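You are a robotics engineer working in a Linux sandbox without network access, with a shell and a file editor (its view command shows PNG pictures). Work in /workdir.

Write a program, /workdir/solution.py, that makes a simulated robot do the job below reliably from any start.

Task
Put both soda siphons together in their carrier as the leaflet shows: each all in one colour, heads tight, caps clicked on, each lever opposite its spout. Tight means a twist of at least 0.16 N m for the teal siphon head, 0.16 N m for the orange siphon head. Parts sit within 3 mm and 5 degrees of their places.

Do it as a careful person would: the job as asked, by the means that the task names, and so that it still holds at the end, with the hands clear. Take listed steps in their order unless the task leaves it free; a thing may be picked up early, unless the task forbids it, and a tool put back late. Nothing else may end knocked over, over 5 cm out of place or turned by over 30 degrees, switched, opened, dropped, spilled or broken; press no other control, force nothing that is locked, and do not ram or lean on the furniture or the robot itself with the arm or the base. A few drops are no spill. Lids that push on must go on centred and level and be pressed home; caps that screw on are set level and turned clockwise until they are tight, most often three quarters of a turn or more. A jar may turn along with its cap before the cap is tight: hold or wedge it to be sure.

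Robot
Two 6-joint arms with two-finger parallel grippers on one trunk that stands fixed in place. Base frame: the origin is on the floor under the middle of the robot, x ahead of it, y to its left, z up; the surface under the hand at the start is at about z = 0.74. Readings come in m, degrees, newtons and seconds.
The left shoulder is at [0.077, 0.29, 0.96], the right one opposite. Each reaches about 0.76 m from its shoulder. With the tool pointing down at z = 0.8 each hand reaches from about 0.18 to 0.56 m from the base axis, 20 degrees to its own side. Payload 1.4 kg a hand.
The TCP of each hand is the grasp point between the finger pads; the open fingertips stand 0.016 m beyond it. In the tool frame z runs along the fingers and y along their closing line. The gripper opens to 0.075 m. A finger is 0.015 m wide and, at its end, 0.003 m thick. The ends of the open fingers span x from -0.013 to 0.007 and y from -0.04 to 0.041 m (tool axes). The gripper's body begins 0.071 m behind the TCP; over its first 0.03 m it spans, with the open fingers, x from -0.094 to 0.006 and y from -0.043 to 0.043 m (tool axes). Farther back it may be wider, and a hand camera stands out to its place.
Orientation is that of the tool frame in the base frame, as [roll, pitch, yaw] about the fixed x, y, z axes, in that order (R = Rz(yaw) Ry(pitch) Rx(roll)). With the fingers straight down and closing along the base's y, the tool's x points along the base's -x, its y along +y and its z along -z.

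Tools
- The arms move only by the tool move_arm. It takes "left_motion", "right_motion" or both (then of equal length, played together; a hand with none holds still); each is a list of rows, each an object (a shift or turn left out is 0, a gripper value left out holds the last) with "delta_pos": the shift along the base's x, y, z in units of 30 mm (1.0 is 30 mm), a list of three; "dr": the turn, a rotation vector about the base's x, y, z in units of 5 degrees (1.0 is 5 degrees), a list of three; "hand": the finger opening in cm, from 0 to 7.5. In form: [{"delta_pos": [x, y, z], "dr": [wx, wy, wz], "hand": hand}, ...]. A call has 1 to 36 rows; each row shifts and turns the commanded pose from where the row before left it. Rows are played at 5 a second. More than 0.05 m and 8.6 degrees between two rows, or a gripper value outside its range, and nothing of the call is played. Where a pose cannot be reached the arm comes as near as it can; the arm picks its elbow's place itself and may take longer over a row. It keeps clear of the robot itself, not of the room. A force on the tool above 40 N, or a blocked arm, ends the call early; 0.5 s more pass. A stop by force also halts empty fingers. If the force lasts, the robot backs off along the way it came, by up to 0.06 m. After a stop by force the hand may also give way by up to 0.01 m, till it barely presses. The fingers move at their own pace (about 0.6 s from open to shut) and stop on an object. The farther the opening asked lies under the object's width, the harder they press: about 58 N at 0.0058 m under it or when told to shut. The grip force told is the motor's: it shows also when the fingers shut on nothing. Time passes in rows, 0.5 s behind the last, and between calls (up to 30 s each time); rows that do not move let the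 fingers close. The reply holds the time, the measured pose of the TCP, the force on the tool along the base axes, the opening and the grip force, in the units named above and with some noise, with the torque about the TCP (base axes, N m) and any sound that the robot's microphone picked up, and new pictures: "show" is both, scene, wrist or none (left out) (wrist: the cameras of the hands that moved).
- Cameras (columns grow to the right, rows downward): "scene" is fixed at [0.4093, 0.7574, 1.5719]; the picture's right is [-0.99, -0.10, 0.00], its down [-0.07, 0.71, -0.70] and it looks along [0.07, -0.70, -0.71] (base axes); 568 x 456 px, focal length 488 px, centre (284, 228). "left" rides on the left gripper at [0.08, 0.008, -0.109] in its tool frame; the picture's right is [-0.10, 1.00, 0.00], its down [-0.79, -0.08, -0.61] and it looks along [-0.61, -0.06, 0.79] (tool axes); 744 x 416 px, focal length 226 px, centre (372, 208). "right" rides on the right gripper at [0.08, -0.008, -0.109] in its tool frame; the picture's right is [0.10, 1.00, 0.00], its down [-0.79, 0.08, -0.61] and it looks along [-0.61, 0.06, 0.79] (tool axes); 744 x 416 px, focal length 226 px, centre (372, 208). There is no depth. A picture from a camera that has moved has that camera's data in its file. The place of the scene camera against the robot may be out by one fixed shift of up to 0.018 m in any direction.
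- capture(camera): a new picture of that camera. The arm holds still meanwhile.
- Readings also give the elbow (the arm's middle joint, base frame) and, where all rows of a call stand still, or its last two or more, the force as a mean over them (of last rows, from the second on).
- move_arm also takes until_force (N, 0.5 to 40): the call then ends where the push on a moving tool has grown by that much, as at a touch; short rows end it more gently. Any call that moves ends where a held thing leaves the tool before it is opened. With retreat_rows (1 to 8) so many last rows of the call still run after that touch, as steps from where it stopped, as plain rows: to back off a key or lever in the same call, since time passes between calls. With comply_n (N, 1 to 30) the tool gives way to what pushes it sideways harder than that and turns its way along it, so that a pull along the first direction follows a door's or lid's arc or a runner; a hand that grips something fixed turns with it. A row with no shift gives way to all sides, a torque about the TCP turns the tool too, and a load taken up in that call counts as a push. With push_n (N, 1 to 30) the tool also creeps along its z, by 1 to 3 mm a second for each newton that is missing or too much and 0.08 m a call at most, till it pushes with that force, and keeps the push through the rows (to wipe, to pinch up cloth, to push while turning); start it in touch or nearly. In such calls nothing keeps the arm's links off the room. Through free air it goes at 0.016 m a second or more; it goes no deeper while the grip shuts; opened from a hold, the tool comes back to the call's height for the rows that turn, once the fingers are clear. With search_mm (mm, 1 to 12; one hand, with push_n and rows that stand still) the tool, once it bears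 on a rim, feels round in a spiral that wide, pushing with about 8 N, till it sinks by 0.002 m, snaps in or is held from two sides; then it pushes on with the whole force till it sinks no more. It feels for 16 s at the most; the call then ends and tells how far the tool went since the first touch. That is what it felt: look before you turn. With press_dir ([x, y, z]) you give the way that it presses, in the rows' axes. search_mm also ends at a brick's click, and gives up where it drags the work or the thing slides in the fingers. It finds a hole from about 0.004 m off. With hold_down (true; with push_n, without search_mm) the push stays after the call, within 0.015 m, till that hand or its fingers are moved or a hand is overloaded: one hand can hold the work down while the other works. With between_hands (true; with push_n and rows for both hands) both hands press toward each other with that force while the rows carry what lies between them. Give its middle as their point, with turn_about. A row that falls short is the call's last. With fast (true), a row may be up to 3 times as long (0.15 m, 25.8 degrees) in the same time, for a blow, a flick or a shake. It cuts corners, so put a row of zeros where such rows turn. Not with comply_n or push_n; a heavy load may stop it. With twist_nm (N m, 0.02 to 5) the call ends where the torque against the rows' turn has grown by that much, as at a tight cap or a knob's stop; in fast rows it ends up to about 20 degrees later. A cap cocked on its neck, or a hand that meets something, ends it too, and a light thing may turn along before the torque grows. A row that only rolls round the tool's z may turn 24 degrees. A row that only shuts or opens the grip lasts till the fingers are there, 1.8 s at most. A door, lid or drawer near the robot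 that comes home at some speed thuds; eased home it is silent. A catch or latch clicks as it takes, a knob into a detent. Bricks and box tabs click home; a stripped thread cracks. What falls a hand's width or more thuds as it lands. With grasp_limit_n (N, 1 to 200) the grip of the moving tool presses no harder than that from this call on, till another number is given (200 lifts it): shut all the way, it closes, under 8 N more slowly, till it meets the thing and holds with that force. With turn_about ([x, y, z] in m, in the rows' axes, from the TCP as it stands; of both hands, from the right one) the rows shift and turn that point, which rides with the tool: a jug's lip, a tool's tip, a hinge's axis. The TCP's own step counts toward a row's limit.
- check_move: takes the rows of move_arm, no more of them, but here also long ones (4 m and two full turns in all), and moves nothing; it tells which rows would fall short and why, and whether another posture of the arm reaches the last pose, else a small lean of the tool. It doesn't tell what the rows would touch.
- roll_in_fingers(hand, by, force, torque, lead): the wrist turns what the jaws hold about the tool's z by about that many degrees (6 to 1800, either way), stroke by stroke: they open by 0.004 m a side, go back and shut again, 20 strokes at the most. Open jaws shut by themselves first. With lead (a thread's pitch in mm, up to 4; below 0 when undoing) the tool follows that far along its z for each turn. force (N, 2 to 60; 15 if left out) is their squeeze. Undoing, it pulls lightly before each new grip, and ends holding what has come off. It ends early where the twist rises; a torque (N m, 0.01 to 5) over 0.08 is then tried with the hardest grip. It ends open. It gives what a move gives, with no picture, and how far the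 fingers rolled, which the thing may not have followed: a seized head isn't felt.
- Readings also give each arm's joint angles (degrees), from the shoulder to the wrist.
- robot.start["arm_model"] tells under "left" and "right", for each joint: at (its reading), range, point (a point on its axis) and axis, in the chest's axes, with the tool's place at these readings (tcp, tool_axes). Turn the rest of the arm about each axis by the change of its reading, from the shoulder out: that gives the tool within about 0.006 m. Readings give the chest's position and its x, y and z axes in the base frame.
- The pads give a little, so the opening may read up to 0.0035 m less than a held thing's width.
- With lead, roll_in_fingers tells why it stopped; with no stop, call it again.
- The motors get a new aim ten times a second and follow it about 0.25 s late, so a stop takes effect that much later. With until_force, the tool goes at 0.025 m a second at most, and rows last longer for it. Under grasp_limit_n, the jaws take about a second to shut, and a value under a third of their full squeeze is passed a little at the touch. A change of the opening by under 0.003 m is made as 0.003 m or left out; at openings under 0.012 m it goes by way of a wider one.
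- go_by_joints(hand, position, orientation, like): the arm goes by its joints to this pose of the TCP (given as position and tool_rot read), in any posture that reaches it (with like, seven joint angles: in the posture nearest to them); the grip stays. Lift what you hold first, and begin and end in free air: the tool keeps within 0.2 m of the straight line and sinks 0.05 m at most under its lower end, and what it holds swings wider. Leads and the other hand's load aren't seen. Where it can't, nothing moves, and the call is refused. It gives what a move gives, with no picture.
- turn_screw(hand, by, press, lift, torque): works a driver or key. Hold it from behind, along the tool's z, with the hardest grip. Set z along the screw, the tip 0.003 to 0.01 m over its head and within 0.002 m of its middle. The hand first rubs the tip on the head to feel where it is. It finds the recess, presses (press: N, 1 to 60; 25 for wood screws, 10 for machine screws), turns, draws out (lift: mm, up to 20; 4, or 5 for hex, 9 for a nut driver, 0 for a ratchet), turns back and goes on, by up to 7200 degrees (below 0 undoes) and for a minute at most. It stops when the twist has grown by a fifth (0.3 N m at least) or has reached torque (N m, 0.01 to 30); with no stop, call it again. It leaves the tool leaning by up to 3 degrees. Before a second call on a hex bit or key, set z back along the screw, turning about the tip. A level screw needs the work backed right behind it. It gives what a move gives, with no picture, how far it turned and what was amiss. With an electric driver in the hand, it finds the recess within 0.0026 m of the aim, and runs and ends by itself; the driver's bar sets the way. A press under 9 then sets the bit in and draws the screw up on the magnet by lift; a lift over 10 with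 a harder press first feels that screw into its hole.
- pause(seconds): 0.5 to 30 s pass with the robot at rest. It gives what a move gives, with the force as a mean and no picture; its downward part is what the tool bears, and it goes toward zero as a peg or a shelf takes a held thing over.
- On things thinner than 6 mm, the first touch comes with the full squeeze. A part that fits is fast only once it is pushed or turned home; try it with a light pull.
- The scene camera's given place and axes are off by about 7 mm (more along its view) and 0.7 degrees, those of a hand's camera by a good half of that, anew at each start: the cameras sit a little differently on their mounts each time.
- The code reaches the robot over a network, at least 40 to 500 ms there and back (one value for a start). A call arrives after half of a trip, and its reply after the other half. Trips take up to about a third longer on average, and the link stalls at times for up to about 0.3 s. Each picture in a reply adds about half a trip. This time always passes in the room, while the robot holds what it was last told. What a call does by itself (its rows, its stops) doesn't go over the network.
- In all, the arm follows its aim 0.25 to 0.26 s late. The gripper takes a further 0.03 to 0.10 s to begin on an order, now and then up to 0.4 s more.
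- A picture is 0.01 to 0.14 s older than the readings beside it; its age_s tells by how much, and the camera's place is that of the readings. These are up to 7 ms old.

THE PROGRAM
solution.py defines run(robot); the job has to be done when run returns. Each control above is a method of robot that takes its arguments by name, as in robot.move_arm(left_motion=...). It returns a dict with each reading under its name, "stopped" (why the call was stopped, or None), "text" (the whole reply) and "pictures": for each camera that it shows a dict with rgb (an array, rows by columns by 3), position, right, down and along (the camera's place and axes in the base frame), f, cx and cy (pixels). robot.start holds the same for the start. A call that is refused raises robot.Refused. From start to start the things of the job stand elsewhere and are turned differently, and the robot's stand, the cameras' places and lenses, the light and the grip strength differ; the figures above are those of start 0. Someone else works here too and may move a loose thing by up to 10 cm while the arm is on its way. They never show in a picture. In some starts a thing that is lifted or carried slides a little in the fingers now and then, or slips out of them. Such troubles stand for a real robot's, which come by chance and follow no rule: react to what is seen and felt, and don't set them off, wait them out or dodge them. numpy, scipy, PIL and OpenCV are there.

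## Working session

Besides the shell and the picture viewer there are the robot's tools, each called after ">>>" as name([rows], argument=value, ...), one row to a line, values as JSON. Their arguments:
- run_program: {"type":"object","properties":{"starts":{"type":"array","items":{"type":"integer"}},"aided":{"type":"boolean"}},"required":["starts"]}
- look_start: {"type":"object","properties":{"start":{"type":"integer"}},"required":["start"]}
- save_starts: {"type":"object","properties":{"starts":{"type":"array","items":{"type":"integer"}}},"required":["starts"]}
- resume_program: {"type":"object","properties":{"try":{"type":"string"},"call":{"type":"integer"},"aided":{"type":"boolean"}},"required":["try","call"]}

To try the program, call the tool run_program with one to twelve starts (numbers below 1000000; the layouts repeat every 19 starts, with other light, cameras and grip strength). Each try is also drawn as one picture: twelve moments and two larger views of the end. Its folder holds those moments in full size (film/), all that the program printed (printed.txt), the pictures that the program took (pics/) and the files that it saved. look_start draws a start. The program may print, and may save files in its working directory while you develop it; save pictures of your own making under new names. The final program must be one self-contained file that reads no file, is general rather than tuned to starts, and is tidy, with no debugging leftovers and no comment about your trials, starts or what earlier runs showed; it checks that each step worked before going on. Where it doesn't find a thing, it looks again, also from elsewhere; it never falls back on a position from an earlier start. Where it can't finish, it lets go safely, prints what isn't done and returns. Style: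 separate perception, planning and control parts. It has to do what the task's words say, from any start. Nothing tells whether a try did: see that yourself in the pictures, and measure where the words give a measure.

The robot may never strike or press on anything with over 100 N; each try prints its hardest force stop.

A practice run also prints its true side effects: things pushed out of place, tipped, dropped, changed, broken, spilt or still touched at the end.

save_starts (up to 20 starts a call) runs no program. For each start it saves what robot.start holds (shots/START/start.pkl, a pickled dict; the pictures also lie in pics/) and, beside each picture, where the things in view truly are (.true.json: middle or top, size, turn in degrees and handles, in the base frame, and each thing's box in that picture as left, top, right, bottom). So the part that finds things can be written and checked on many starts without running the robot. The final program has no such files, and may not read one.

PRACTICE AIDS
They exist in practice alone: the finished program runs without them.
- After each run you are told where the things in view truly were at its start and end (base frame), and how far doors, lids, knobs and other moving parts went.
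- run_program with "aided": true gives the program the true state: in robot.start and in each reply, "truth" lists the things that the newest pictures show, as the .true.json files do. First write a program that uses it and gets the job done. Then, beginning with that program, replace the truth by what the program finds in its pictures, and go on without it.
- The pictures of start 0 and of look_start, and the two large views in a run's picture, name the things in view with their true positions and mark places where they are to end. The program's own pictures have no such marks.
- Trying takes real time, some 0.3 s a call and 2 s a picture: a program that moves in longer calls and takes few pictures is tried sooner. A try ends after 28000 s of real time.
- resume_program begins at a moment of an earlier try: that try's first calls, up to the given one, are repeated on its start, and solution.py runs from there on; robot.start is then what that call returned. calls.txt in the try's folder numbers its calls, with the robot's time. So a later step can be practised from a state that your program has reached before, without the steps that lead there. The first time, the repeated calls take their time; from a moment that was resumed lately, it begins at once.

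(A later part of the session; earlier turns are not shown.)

```bash
cd /workdir && wc -l src/*.py && cat src/job.py
```

```text
   208 src/control.py
   184 src/debug.py
   218 src/find.py
   185 src/geometry.py
   697 src/job.py
    69 src/parts.py
   459 src/plan.py
   139 src/shapes.py
   185 src/view.py
   453 src/world.py
  2797 total
# ======================================================================================
# Control: moving through free air and looking about
# ======================================================================================

# Tool poses of the left hand that overlook the table from a safe height: x, y, bearing, tilt, roll.
LOOKOUTS = [(0.35, 0.25, -10, 6, 70), (0.37, 0.12, -30, 8, -15), (0.48, 0.14, -10, 30, 10), (0.48, 0.4, -5, 30, -20), (0.34, 0.35, 15, 6, -60)]


class Scout:
    """Both arms and all cameras, working on the estimate of the world."""

    def __init__(self, robot):
        self.robot, self.world = robot, World(robot.start)
        self.arms = {hand: Arm(robot, self.world, hand) for hand in self.world.hands.values()}

    def go(self, hand, goal, gap=None):
        """Takes a hand to a posture if there is a free way."""
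        route = find_route(self.world, hand, goal, max(hand.gap, gap or 0))
        if route is not None and (gap is not None or span(hand.reading, goal) > 0.02):
            self.arms[hand].follow_route(route, gap)
        return route is not None

    def park(self, hand):
        return self.go(hand, parking_posture(self.world, hand))

    def travel(self, hand, postures, gap=None):
        """Takes a hand to the first of these postures; the other hand makes way for all of them."""
        other, widest = self.world.other(hand), max(hand.gap, gap or 0)
        if not np.isfinite(postures).all():
            return False
        crowded = min(clearance(hand, postures, widest, other.bodies()) - clearance(hand, postures, widest, [])) < -0.01
        return not crowded and self.go(hand, postures[0], gap) or self.park(other) and self.go(hand, postures[0], gap)

    def watch(self, hand, points, **wishes):
        """Takes a hand's camera to where it sees the points."""
        goal = find_viewpoint(self.world, hand, points, **wishes)
        return goal is not None and self.go(hand, goal)

    def look(self, name, with_fingers=False):
        picture = self.robot.capture(camera=name)['pictures'][name]
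        return self.world.take_in(self.world.view_of(name, picture), with_fingers)

    def find(self, things, views, near=None):
        """Seeks in so many of the latest views those of the things that are unknown or were missed.

        Returns the points where one of them may be, though the views don't settle it.
        """
        world = self.world
        finder, new, hints = Finder(world, world.views[-views:]), [], []
        for thing in [thing for thing in things if thing.missed or not thing.found]:
            hints += finder.find(thing, near)
            new += [thing] * thing.found
        for tube in world.tubes:
            if world.stand in new and not tube.found and not tube.upset:
                tube.reset(world.stand.T @ tube.berths[0][1], six((0.3 * MM, 0.3 * MM, 0), (DEG, DEG, 0)), Thing.SNUG, world.stand)
        for rider in [thing for thing in world.known() if any(support in new for support in thing.supports())]:
            rider.missed = False
        for view in finder.views if new else []:
            world.fit(view, new)
        return hints

    def tour(self, hand, wanted, scatter=0.0):
        """Looks over the hand's half of the table, seeking the wanted things in each picture."""
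        sign = 1 if hand.side == 'left' else -1
        for k, lookout in enumerate(LOOKOUTS):
            x, y, bearing, tilt, roll = self.world.chance.normal(lookout, scatter * np.array([0.03, 0.06, 15, 6, 15]))
            goal = hand.readings_for(tool_pose((x, sign * y, 0.99 + 0.03 * scatter), sign * bearing * DEG, tilt * DEG, sign * roll * DEG))
            if (np.isfinite(strain(goal)) and clearance(hand, goal[None], 0.075, obstacles_for(self.world, hand))[0] > 0.015
                    and self.travel(hand, goal[None], (0.075, 0.03)[k % 2])):
                self.look(hand.side, with_fingers=not scatter)
                for hint in self.find(wanted, 3)[:scatter > 0]:
                    self.glance(hint, nearest=0.22, least_drop=40 * DEG)
                    self.find(wanted, 2)
                if not scatter:
                    self.world.table_edge = Finder(self.world, self.world.views).table_edge() or self.world.table_edge
                elif all(thing.found for thing in wanted):
                    return
        self.park(hand)

    def survey(self):
        """Finds the big things first and learns the arms' errors from them, then finds the small ones."""
        world = self.world
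        big = [world.carrier, *world.bottles, world.stand]
        for name in ('scene', *world.hands):
            self.look(name, with_fingers=True)
            world.table_edge = Finder(world, world.views).table_edge() or world.table_edge
            self.find(big, 3)
        for hand in self.arms:
            self.tour(hand, big)
        self.look('scene')
        self.find(big, World.MEMORY)
        world.go_over()
        world.leaflet.reset(Finder(world, world.views).leaflet_pose(), np.zeros(6), Thing.SLIDES)
        wanted = [thing for thing in world.things if thing.kind != 'tube']
        self.find(wanted, World.MEMORY)
        for hand in self.arms:
            if not all(thing.found for thing in wanted):
                self.tour(hand, wanted, scatter=1.0)

    def empty_hands(self, point):
        """The hands that hold nothing, the one whose arm stands nearer to a point first."""
        return sorted((hand for hand in self.arms if self.world.load_of(hand) is None), key=lambda hand: norm(point - hand.foot.T[:3, 3]))

    def glance(self, point, **wishes):
        """Looks at a point from somewhere new, with an empty hand's camera if one can get there."""
        for hand in self.empty_hands(point):
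            if self.watch(hand, np.array([point]), varied=True, **wishes):
                return self.look(hand.side)
        return self.look('scene')

    def check_spin(self, thing, views, least=0.0):
        """Turns a head or cap to where its spout or lever shows in the latest views, if it is off by `least` or more.

        Views from its side tell little and are left out. Returns whether the others show it clearly.
        """
        telling = [view for view in self.world.views[-views:] if abs(unit(view.camera.T[:3, 3] - thing.middle) @ thing.T[:3, 1]) < 0.75]
        error, clear = Finder(self.world, telling).spin_error(thing)
        thing.put(thing.T @ turn('z', error * (abs(error) >= least)), thing.parent)
        return clear

    def read_spin(self, thing):
        self.look('scene')
        for views in (2, 3, 4):
            self.glance(carry(thing.T, thing.shape.solids[-1].skin.mean(0)), least_drop=50 * DEG)
            if self.check_spin(thing, views):
                break

    def shows_in(self, part, support, seat, cameras):
        """Whether a part can be seen at about a seat in its support."""
        top = carry(seat, part.shape.skin.max(0) * UP)
        part.reset(seat, np.zeros(6), Thing.LOOSE, support)
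        part.loosen(six((0.7 * MM, 0.7 * MM, 1.5 * MM), DEG), pose(top))
        sightings = [self.look(name).get(part) for name in cameras]
        for _ in range(2):
            if not any(sighting and sighting.proves for sighting in sightings):
                sightings.append(self.glance(top).get(part))
        part.missed = not any(sighting and sighting.proves for sighting in sightings)
        return not part.missed

    def search(self, thing):
        """Seeks a thing that is unknown or was missed: in the holes nearby, around its last place, then all over the table."""
        world, last, hints = self.world, thing.middle, []
        for support, place in [(thing.parent, inverse(thing.parent.T) @ thing.T)] if thing.supports() else thing.berths:
            if support in world.known() and norm((support.T @ place)[:2, 3] - last[:2]) < 0.06:
                if self.shows_in(thing, support, support.T @ place, ()):
                    return None if thing.kind in ROUND else self.read_spin(thing)
                thing.lose()
        for name in ('scene', *world.hands):
            self.look(name)
        for looks in range(3, 8) if thing.found or thing.upset else ():
            if looks > 3:
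                self.glance(hints[0] if hints and looks % 2 else last, nearest=0.25, least_drop=40 * DEG)
            hints = self.find([thing], looks, near=(last, 0.14 + 0.04 * (looks - 3)))
            if thing.found:
                break
            thing.upset = True
        for hand in self.empty_hands(last) * 2:
            if not thing.found:
                self.tour(hand, [thing], scatter=1.0)
        if not thing.found:
            raise Setback(f'the {thing.name} is nowhere to be seen')
        thing.upset = True

    def review(self, things):
        """Searches for those of the things that are in doubt, each after what it stands on."""
        for thing in things:
            for each in (*thing.supports()[::-1], thing):
                if (each.missed or not each.found) and each.parent not in self.arms:
                    self.search(each)


# ======================================================================================
# Control: taking things and putting them down
# ======================================================================================

# For each kind of part: the grip's force in N, how much that may squash it, and how high it is lifted.
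HANDLING = {'bottle': (40, 5 * MM, 0.063), 'seal': (1.5, 9 * MM, 0.04), 'tube': (20, 5 * MM, 0.075),
            'head': (40, 5 * MM, 0.045), 'pin': (25, 5 * MM, 0.04), 'cap': (25, 5 * MM, 0.04)}


class Handler(Scout):
    """Moves loose parts."""

    def hover(self, hand, tool, rise, gap=None):
        """Takes a hand to straight above a pose."""
        self.arms[hand].reset_command()
        if not self.travel(hand, hand.readings_for(shift(z=[rise, 0]) @ tool), gap):
            raise Setback(f'the {hand.name} finds no free way')
        self.arms[hand].clear_height = tool[2, 3] + rise

    def rise(self, hand):
        """Lifts a hand straight up from among the things, as far as it reaches. An empty finger that snags is drawn back first."""
        arm = self.arms[hand]
        heights = np.linspace(arm.clear_height - hand.T[2, 3], 0, 12)
        reached = np.isfinite(strain(hand.readings_for(shift(z=heights) @ hand.T), DEG))
        if reached.any() and heights[reached][0] > 5 * MM:
            low, high = hand.T, shift(z=heights[reached][0]) @ hand.T
            arm.glide(high)
            if high[2, 3] - hand.T[2, 3] > 0.014 and not arm.shut:
                for tool in (shift(z=3 * MM) @ low, shift(z=3 * MM) @ low @ shift(z=-0.035), high @ shift(z=-0.035)):
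                    arm.glide(tool)

    def check_sight(self, hand, *things):
        """Looks with a hand's camera, and makes sure that the things are still where they are believed."""
        self.arms[hand].check_grip()
        for load in self.world.loads():
            load.shake(3 if load.missed else 0.3)
        self.look(hand.side)
        for thing in things:
            if thing.missed:
                raise Setback(f"the {thing.name} isn't where it was")

    def approach(self, part, leg):
        """Brings the fingers to a part. Returns False if it turns out to lie too far from where the leg was planned."""
        hand, arm = leg.hand, self.arms[leg.hand]
        grasp = inverse(part.T) @ leg.tool
        self.hover(hand, leg.tool, leg.rise, leg.gap)
        for thing in (part, *part.supports()):
            thing.shake()
        self.check_sight(hand, part, *part.supports())
        if (abs(mismatch(leg.tool, part.T @ grasp)) > six(0.01, 8 * DEG)).any():
            return False
        arm.trim(shift(z=leg.rise) @ part.T @ grasp, six((3 * MM, 3 * MM, 12 * MM), 4 * DEG), pulses=5)
        delicate = leg.makeshift or hand.reading[2] < Arm.STRETCHED
        arm.glide(shift(z=0.012 if delicate else 0.005) @ part.T @ grasp)
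        self.check_sight(hand)
        arm.trim(part.T @ grasp, six(MM, 2 * DEG))
        if delicate:
            part.shake()
            self.check_sight(hand, part)
            arm.trim(part.T @ grasp, six(MM, 2.5 * DEG), pulses=6)
        return (abs(mismatch(hand.T, part.T @ grasp)) < six(4 * MM, 8 * DEG)).all()

    def take(self, part, leg):
        """Gets hold of a part and lifts it. The fingers centre it, and in a proper grasp they square it up."""
        hand, (force, squash, _) = leg.hand, HANDLING[part.kind]
        if not self.approach(part, leg):
            return self.rise(hand)
        for squeeze in ((7, 20) if part.kind == 'head' else (min(force, 7),)) if leg.makeshift else (force,):
            self.arms[hand].fingers(0, squeeze)
        if hand.gap < 2 * MM or not (leg.makeshift or -squash < hand.gap - leg.width < 2 * MM):
            part.lose()
            raise Setback(f'the fingers missed the {part.name}')
        held = inverse(hand.T) @ part.T
        if leg.makeshift:
            held = shift(y=-(held @ leg.grasp)[1, 3]) @ held
        else:
            nearest = held[:3, 3] - (held[:3, 3] @ held[:3, 2]) * held[:3, 2]
            squaring = np.cross(held[:3, 2], held[:3, 2] * (1, 0, 1))
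            held = shift(y=-nearest[1]) @ about(nearest, displacement(six(0, squaring))) @ held
            if part.kind == 'cap' and leg.firm:
                held = held @ turn('z', wrap((heading(held[1]) - FLATS[0]) * len(FLATS)) / len(FLATS))
        part.reset(hand.T @ held, np.zeros(6), Thing.IN_GRIP, hand)
        part.firm = leg.firm
        part.shake(3 if leg.makeshift else 1)
        if leg.makeshift:
            self.draw_in(hand, part)
        self.rise(hand)
        self.check_sight(hand, part)

    def draw_in(self, hand, part):
        """Draws a pinched part nearer, just above the table if there is room, so that it is easier to reach should it slip."""
        inward = unit((hand.foot.T[:3, 3] - part.middle) * (1, 1, 0))
        tools = pose(np.outer([0.01, 0.02, 0.03, 0.04], inward) + 0.007 * UP) @ hand.T
        obstacles = [(shape, T, margin + 0.008) for shape, T, margin in obstacles_for(self.world, hand)]
        if (clearance(hand, hand.readings_for(tools), hand.gap, obstacles, part) > 2 * MM).all():
            self.arms[hand].glide(tools[-1], free=False)

    def release(self, hand, part, support, play):
        part.attach(support, play)
        self.arms[hand].fingers(hand.gap + OPENING)

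    def set_down(self, part, leg):
        """Puts a held part on the table; one that has shifted out of sight is let go a little higher."""
        hand, arm = leg.hand, self.arms[leg.hand]
        self.hover(hand, leg.tool, leg.rise)
        self.check_sight(hand)
        arm.glide(shift(z=7 * MM) @ leg.place @ inverse(part.T) @ hand.T, free=not part.missed)
< truncated lines 291-428 >
...DEG if part.kind == 'cap' else 5 * DEG))
        for looks in range(6):
            arc = joint_twists(hand.frames(hand.reading), joint.seat(joint.depth)[:3, 3])[:3, 1]
            start, axes = pose(-unit(arc) * 3.5 * MM) @ joint.tool(joint.depth), along(np.zeros(3), arc)[:3, :3]
            if looks and abs(arm.error(start, part.T[:3, 3], tolerance, axes)[0]).max() < 1.2 + 0.2 * looks:
                break
            arm.trim(start, tolerance, part.T[:3, 3], axes, pulses=14)
            self.look_at_joint(hand, joint, observer)
        kicks = arm.kicks
        for _ in range(8):
            left = joint.offset()[2] - (joint.depth - 0.005)
            if left < 0.7 * MM:
                break
            arm.pulse(np.eye(6)[1] * min(left, 0.003) / norm(arc))
        arm.kicks = kicks  # kicks that met the base teach nothing about the joints
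        if joint.depth > 0.015 or part.kind == 'cap':
            self.look_at_joint(hand, joint, observer)
        if joint.offset()[2] > joint.depth - (0.8 if part.kind == 'seal' else 2.5) * MM:
            raise Setback(f"the {part.name} doesn't go in")
        if abs(joint.offset()[5]) > 2.8 * DEG and part.kind == 'cap':
            raise Setback(f"the {part.name}'s lever isn't opposite the spout yet")

    def push_home(self, hand, joint, observer):
        """Lowers a part that has entered, and presses it where it needs that."""
        arm, kind = self.arms[hand], joint.part.kind
        if kind == 'cap':
            arm.fingers(0, 50)
            arm.heard = ''
            for force in (18, 22, 26):
                if 'snap' not in arm.heard:
                    arm.press(force)
            joint.clicked = 'snap' in arm.heard
        elif kind == 'head':
            arm.press(5)
        elif kind == 'tube':
            arm.glide(joint.tool(joint.depth - 0.022), step=0.005, free=False)
            self.look_at_joint(hand, joint, observer)
            if joint.offset()[2] > joint.depth - 0.012 or joint.part.lean > ASKEW:
                raise Setback(f'the {joint.part.name} sticks')
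        for _ in range(2):
            if joint.offset()[2] > 2.5 * MM and kind not in ('cap', 'head'):
                arm.glide(joint.tool(0), step=0.004 + 0.03 * joint.offset()[2], free=False)
        self.check_sight(hand)
        if joint.offset()[2] > 6.5 * MM:
            raise Setback(f'the {joint.part.name} stops short of its seat')

    def confirm(self, joint, cameras):
        """Looks whether a part that is no longer held sits in its seat."""
        part, kind = joint.part, joint.part.kind
        top, seat = part.shape.skin.max(0) * UP, joint.seat()
        if self.shows_in(part, joint.base, seat @ turn('z', joint.offset()[5]), cameras):
            aside, height = norm((carry(part.T, top) - carry(joint.seat(), top))[:2]), joint.offset()[2]
            allowed = {'bottle': 5, 'cap': 1.5 if joint.clicked else 0.8}.get(kind, 2.5) * MM
            joint.confirmed = aside < 3 * MM and height < allowed and part.lean < 0.7 * ASKEW
        if joint.confirmed:
            part.play = Thing.LOOSE if kind == 'seal' else Thing.SNUG
            play = 1.0 if kind in ('bottle', 'head') else 0.3
            part.expect(joint.seat(), six((play * MM, play * MM, (1.3 if kind == 'head' else 0.3) * MM), (play * DEG, play * DEG, 1)), joint.base)
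        return joint.confirmed

    def fit(self, joint):
        """Brings a part to its base and puts it home."""
        part = joint.part
        joint.tries, joint.confirmed = joint.tries + 1, False
        self.review([joint.base, part])
        if part.parent is joint.base and self.confirm(joint, ()):
            return
        for load in self.world.loads():
            if load is not part or joint.tries % 3 == 0:
                self.put_aside(load)
        self.review([part])
        hand = self.bring(part, joint.goals, joint.rises)
        for thing in (joint.base, *joint.base.supports()):
            thing.shake()
        self.check_sight(hand, part, joint.base, *joint.base.supports())
        observer = self.call_observer(hand, joint)
        self.line_up(hand, joint, observer)
        self.enter(hand, joint, observer)
        self.push_home(hand, joint, observer)
        self.release(hand, part, joint.base, Thing.LOOSE)
        self.arms[hand].clear_height = hand.T[2, 3] + 0.04
        self.rise(hand)
        if not self.confirm(joint, [hand.side, observer]):
            raise Setback(f"the {part.name} doesn't sit in its place")
        if part.kind == 'cap' and self.check_spin(part, 2) and abs(joint.offset()[5]) > 5 * DEG:
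            print(f"Not done: the {part.name} has locked with its lever not quite opposite the spout")


# ======================================================================================
# The job: screwing a head on
# ======================================================================================

class Thread:
    """A head on its bottle, and what is known of the turning so far."""
    PITCH, FOOT, SEAT = 0.003, 0.154, 0.145

    def __init__(self, joint):
        self.joint, self.head, self.bottle = joint, joint.part, joint.base
        self.turned, self.free_torques, self.hard_strokes, self.hard_turn = 0.0, [], 0, 0.0
        self.faced = False

    def height(self):
        return (inverse(self.bottle.T) @ self.head.T)[2, 3]

    def tight(self):
        """The head is down on its seat, and has gone on resisting while the bottle was pressed into its pocket."""
        return self.hard_strokes >= 2 or self.hard_turn > 500 * DEG

    def advance(self, angle):
        """Moves the head's estimate by a clockwise turn."""
        sink = np.clip(self.PITCH * angle / (2 * math.pi), 0, max(self.height() - self.SEAT, 0))
        self.head.put(self.head.T @ turn('z', -angle) @ shift(z=-sink), self.bottle)
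        self.head.loosen(six((0.2 * MM, 0.2 * MM, 0.1 * MM + 0.6 * sink), 0.3 * DEG), self.head.T)
        self.bottle.loosen(six((0.7 * MM, 0.7 * MM, 0), (0.2 * DEG, 0.2 * DEG, 0)), self.bottle.T)
        self.bottle.parent.shake()
        self.turned += angle


class Step:
    def __init__(self, name, colour, done, action):
        self.name, self.colour, self.done, self.action, self.tries = name, colour, done, action, 0


def open_steps(steps):
    """The steps that aren't done, less those whose work a later step has already covered."""
    return [step for k, step in enumerate(steps) if not any(later.done() for later in steps[k:] if later.colour == step.colour)]


class Assembler(Fitter):
    """Takes the leaflet's steps in their order."""
    TRIES, PATIENCE = 8, 4000  # for each step, and seconds for the whole job

    def swing_to(self, sweep, bearing):
        """Takes the open fingers around the head to a bearing, and shuts them on it."""
        hand, arm, head = sweep.hand, self.arms[sweep.hand], sweep.head
        now = sweep.bearing()
        if norm(hand.T[:3, 3] - sweep.tool(now)[:3, 3]) > 0.012 or not sweep.last - 0.2 < now < sweep.first + 0.2:
            self.hover(hand, sweep.tool(bearing), 0.035, Sweep.OPEN + 0.01)
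            self.check_sight(hand, head)
            arm.trim(sweep.tool(bearing, 0.035), six((3 * MM, 3 * MM, 12 * MM), 4 * DEG), pulses=5)
            arm.glide(sweep.tool(bearing, 0.003))
        else:
            arm.reset_command()
            way = eased(3 + int(abs(bearing - now) / (6 * DEG)))
            arm.run(hand.readings_for(sweep.tool(now + (bearing - now) * way, 0.001 + 0.005 * np.sin(math.pi * way) ** 0.5)))
        self.check_sight(hand, head, head.parent)
        arm.trim(sweep.tool(bearing), six((1.5 * MM, 1.5 * MM, 1.2 * MM), (2.5 * DEG, 2.5 * DEG, 5 * DEG)))
        arm.fingers(0, 40)
        if not 22 * MM < hand.gap < 36 * MM:
            raise Setback(f'the fingers missed the {head.name}')

    def stroke(self, thread, sweep, angle, push, exactly=False):
        """Turns the head clockwise by an angle while pushing down. Returns the torque about the upright at the end."""
        hand, arm = sweep.hand, self.arms[sweep.hand]
        self.swing_to(sweep, (sweep.first + sweep.last + angle) / 2)
        start, way = sweep.bearing(), eased(4 + int(abs(angle) / (5 * DEG)))
        end = np.clip(start - angle, sweep.last - 2 * DEG, sweep.first + 2 * DEG)
        rows = np.arange(len(way))
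        pushes = np.minimum(push * np.minimum((rows + 1) / 4, 1), 10 + 2.5 * rows[::-1])
        try:
            torque = arm.bear_down(hand.readings_for(sweep.tool(start + (end - start) * way)), pushes)
            if exactly:
                arm.trim(sweep.tool(end), six(2 * MM, (2.5 * DEG, 2.5 * DEG, DEG)), pulses=5)
        finally:
            thread.advance(start - sweep.bearing())
        arm.fingers(Sweep.OPEN)
        return torque

    def sweep_for(self, thread):
        self.review([thread.head])
        sweep = find_sweep(self.world, thread.head)
        if sweep is None:
            raise Setback(f'no hand can turn the {thread.head.name}')
        other = self.world.other(sweep.hand)
        postures = sweep.hand.readings_for(sweep.tool(np.linspace(sweep.first, sweep.last, 9)))
        if clearance(sweep.hand, postures, Sweep.OPEN, other.bodies()).min() < 0.035:
            self.park(other)
        return sweep

    def tighten(self, thread):
        """Screws the head down stroke by stroke. Pushing down wedges the bottle against turning along."""
        sweep = self.sweep_for(thread)
        while not thread.tight():
            if thread.turned > 500 * DEG and thread.height() > thread.FOOT - 1.5 * MM:
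                thread.turned, thread.joint.confirmed = 0.0, False
                raise Setback(f"the {thread.head.name}'s thread doesn't take")
            if thread.turned > 2200 * DEG:
                raise Setback(f"the {thread.head.name} doesn't get tight")
            hard, before = thread.height() < thread.SEAT + 1.5 * MM or thread.turned > 1150 * DEG, thread.turned
            torque = self.stroke(thread, sweep, sweep.first - sweep.last, 20 if hard else 8)
            if not hard:
                thread.free_torques.append(torque)
            elif thread.height() < thread.SEAT + 1.2 * MM:
                thread.hard_turn += thread.turned - before
                thread.hard_strokes += torque > np.median(thread.free_torques or [0.1]) + 0.08
        thread.joint.place = shift(z=thread.SEAT)
        thread.head.expect(thread.joint.seat(), six(0.3 * MM, (0.3 * DEG, 0.3 * DEG, 1)), thread.bottle)

    def face_front(self, thread):
        """Turns the tight head on, with its bottle, till the spout points to the carrier's front."""
        head, carrier = thread.head, self.world.carrier
        for _ in range(4):
            for hand in self.arms:
                self.rise(hand)
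            self.read_spin(head)
            ahead = wrap(heading(head.T[:2, 0]) - heading(carrier.T[:2, 0] * -np.sign(carrier.T[0, 0])))
            if abs(ahead) < 3 * DEG:
                break
            angle, sweep = (ahead + 25 * DEG) % (2 * math.pi) - 25 * DEG, self.sweep_for(thread)
            for strokes in range(math.ceil(abs(angle) / (sweep.first - sweep.last)), 0, -1):
                before = thread.turned
                self.stroke(thread, sweep, angle / strokes, 2, exactly=strokes == 1)
                angle -= thread.turned - before
        thread.faced = True

    def clear_the_way(self):
        """Moves those parts elsewhere that the siphons would put out of reach once they stand in the carrier."""
        world = self.world
        siphons = [(part.shape, world.carrier.T @ shift(0, y, POCKET_FLOOR + z), 0) for y in (POCKET_Y, -POCKET_Y)
                   for part, z in ((world.bottles[0], 0), (world.heads[0], Thread.SEAT))]
        for part in (*world.seals, *world.heads, *world.pins, *world.caps):
            self.review([part])
            if part.parent is None and any_take(world, part, siphons) is None:
                self.take_anyhow(part)
            if part.parent in self.arms:
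                self.put_aside(part)

    def steps(self):
        """The leaflet's steps: what each is called, which siphon it is for, a test of whether it is done, and the action."""
        world = self.world
        seals, tubes, pins = (sorted(pair, key=lambda part: -part.T[1, 3]) for pair in (world.seals, world.tubes, world.pins))
        side = np.sign(world.carrier.T[1, 1])
        joints = ([Joint(bottle, world.carrier, shift(0, side * y, POCKET_FLOOR), 33, 63, 0.8) for bottle, y in zip(world.bottles, (POCKET_Y, -POCKET_Y))]
                  + [Joint(*pair, shift(z=0.148), 7, 35, 0.35) for pair in zip(seals, world.bottles)]
                  + [Joint(*pair, shift(z=0.033), 130, 155, 0.4) for pair in zip(tubes, world.bottles)]
                  + [Joint(*pair, shift(z=Thread.FOOT), 9, 50, 0.45) for pair in zip(world.heads, world.bottles)]
                  + [Joint(*pair, shift(z=0.036), 20, 45, 0.35) for pair in zip(pins, world.heads)]
                  + [Joint(*pair, shift(z=0.0463), 9.5, 45, 0.35) for pair in zip(world.caps, world.heads)])
        steps = []
        for k, joint in enumerate(joints):
            colour = world.bottles[k % 2].colour
            steps.append(Step(f'fitting the {joint.part.kind}', colour, joint.made, functools.partial(self.fit, joint)))
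            if joint.part.kind == 'head':
                thread = Thread(joint)
                steps += [Step('tightening the head', colour, thread.tight, functools.partial(self.tighten, thread)),
                          Step('turning the spout to the front', colour, lambda thread=thread: thread.faced, functools.partial(self.face_front, thread))]
        return steps

    def attempt(self, action, recovering):
        """Returns whether an action went through without a setback."""
        try:
            if recovering:
                self.recover()
            action()
            return True
        except (Setback, ValueError) as setback:
            print(f'Setback: {setback}')
            return False

    def leave(self):
        """Puts down what is still held, and takes the hands clear."""
        for hand in self.arms:
            self.rise(hand)
        for load in self.world.loads():
            self.put_aside(load)
        for hand in self.arms:
            self.park(hand)

    def work(self):
        went_well = any(self.attempt(self.survey, k > 0) for k in range(3))
        went_well = any(self.attempt(self.clear_the_way, k > 0 or not went_well) for k in range(3))
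        steps = self.steps()
        while (step := next(iter(open_steps(steps)), None)) and step.tries < self.TRIES and self.world.clock < self.PATIENCE:
            step.tries += 1
            went_well = self.attempt(step.action, not went_well)
        any(self.attempt(self.leave, k > 0 or not went_well) for k in range(3))
        for step in open_steps(steps):
            print(f'Not done: {step.name} of the {step.colour} siphon')


def run(robot):
    Assembler(robot).work()
```

```bash
cd /workdir && sed -n 286,432p src/job.py
```

```text
        part.upset = True
        self.rise(hand)
        self.check_sight(hand, part)

    def put_aside(self, part):
        """Sets a held part down on a free spot of the table."""
        tables = table_poses(self.world, part)
        for drop in (0, 0.008, 0.02) if tables else ():
            leg = Transfer(self.world, part, shift(z=drop) @ np.concatenate(tables), (0, 0.045)).best_leg()
            if leg is not None:
                return self.set_down(part, leg)
        raise Setback(f'there is nowhere to put the {part.name} down')

    def take_anyhow(self, part):
        """Takes a part that lies awkwardly on the table, by whatever hold can be had."""
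        leg = None if part.parent is not None else any_take(self.world, part)
        if leg is None:
            part.missed = True
            raise Setback(f'no hand can get at the {part.name}')
        self.take(part, leg)

    def bring(self, part, goals, rises):
        """Gets hold of a part so that it can go to one of the goals, and hovers with it over that one."""
        for _ in range(10):
            held = part.parent in self.arms
            if part.kind == 'cap' and not held and abs(part.T[2, 2]) > 0.5:
                self.read_spin(part)
            leg = next_leg(self.world, part, goals(), rises())
            if leg is None:
                (self.put_aside if held else self.take_anyhow)(part)
            elif not held:
                self.take(part, leg)
            elif not leg.at_goal:
                self.set_down(part, leg)
            else:
                self.hover(leg.hand, leg.tool, leg.rise)
                return leg.hand
        raise Setback(f'there is no way to bring the {part.name} to its place')

    def recover(self):
        """After a setback, makes sure of what the hands still hold, and lifts them from among the things."""
        next(iter(self.arms.values())).wait(1.5)
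        for hand, arm in self.arms.items():
            with contextlib.suppress(Setback):
                arm.check_grip()
            if arm.shut and self.world.load_of(hand) is None:
                arm.fingers(max(arm.opening, hand.gap + 0.008))
            with contextlib.suppress(Setback):
                self.rise(hand)


# ======================================================================================
# The job: fitting a part to its base
# ======================================================================================

ASKEW = 12 * DEG


class Joint:
    """How a part sits on its base: where, how deep in, how high above that it is clear, and how nearly it must be aimed."""

    def __init__(self, part, base, place, depth, rise, aim):
        self.part, self.base, self.place = part, base, place
        self.depth, self.rise, self.aim = depth * MM, rise * MM, aim * MM
        self.confirmed, self.clicked, self.tries = False, False, 0
        part.berths.append((base, place))

    def made(self):
        part = self.part
        return self.confirmed and part.found and part.parent is self.base and not part.missed and part.lean < ASKEW

    def goals(self):
        return self.base.T @ self.place @ turn('z', SPINS[:1 if self.part.kind == 'cap' else None])

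    def rises(self):
        """How high the part must be lifted from where it is, and from how high it comes down on its base."""
        return self.rise if self.part.parent is self.base else HANDLING[self.part.kind][2], self.rise

    def seat(self, height=0.0):
        """The part's pose at a height above its home; all but caps may keep the turn that they have."""
        T = self.base.T @ self.place
        spin = 0 if self.part.kind == 'cap' else heading((inverse(T) @ self.part.T)[:2, 0])
        return T @ turn('z', spin) @ shift(z=height)

    def tool(self, height):
        """The pose of the hand that holds the part there."""
        return self.seat(height) @ inverse(self.part.T) @ self.part.parent.T

    def offset(self):
        """Where the part is, seen from its seat."""
        return mismatch(np.eye(4), inverse(self.seat()) @ self.part.T)


class Fitter(Handler):
    """Fits parts together."""

    def call_observer(self, hand, joint):
        """Brings the other hand's camera to see the joint from the side. Returns the name of the camera that watches."""
        other, seated = self.world.other(hand), hand.readings_for(joint.tool(0))
        points = carry(joint.seat(), np.outer([0.004, 0.008, 0.012], UP) + joint.depth * UP)
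        watched = self.watch(other, points, across=unit((points[0] - hand.camera.T[:3, 3]) * (1, 1, 0)),
                             also_clear=hand.bodies(seated) if np.isfinite(seated).all() else (), varied=joint.tries > 1)
        return other.side if watched else 'scene'

    def look_at_joint(self, hand, joint, observer):
        self.check_sight(hand, joint.part, joint.base)
        self.look(observer)
        if joint.part.missed and observer != 'scene':
            raise Setback(f'the {joint.part.name} has shifted in the fingers')
        if joint.part.kind == 'tube' and any(seal.parent is joint.base and seal.lean > ASKEW for seal in self.world.seals):
            raise Setback('the seal sits askew')
        if joint.part.kind == 'cap':
            self.check_spin(joint.base, 5)
            self.check_spin(joint.part, 2, least=8 * DEG)

    def line_up(self, hand, joint, observer):
        """Holds the part square to its base, a little above the hole."""
        arm, height = self.arms[hand], joint.depth + 0.012
        arm.glide(joint.tool(height))
        for _ in range(2):
            self.look_at_joint(hand, joint, observer)
            turned = abs(joint.offset()[3:]).max()
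            arm.trim(joint.tool(height), six((2 * MM, 2 * MM, 4 * MM), 1.2 * DEG), joint.part.T[:3, 3], pulses=8)
            if turned < 5 * DEG:
                break
        arm.glide(joint.tool(joint.depth + 0.006), step=0.004)

    def enter(self, hand, joint, observer):
        """Aims the part at its hole along the arc that the shoulder alone will give, then lowers it along that arc."""
        arm, part = self.arms[hand], joint.part
        tolerance = six((joint.aim, joint.aim, 1.5 * MM), (2.2 * DEG, 2.2 * DEG, 1.3 * DEG if part.kind == 'cap' else 5 * DEG))
        for looks in range(6):
            arc = joint_twists(hand.frames(hand.reading), joint.seat(joint.depth)[:3, 3])[:3, 1]
            start, axes = pose(-unit(arc) * 3.5 * MM) @ joint.tool(joint.depth), along(np.zeros(3), arc)[:3, :3]
            if looks and abs(arm.error(start, part.T[:3, 3], tolerance, axes)[0]).max() < 1.2 + 0.2 * looks:
                break
            arm.trim(start, tolerance, part.T[:3, 3], axes, pulses=14)
            self.look_at_joint(hand, joint, observer)
        kicks = arm.kicks
        for _ in range(8):
            left = joint.offset()[2] - (joint.depth - 0.005)
            if left < 0.7 * MM:
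                break
            arm.pulse(np.eye(6)[1] * min(left, 0.003) / norm(arc))
        arm.kicks = kicks  # kicks that met the base teach nothing about the joints
        if joint.depth > 0.015 or part.kind == 'cap':
            self.look_at_joint(hand, joint, observer)
```

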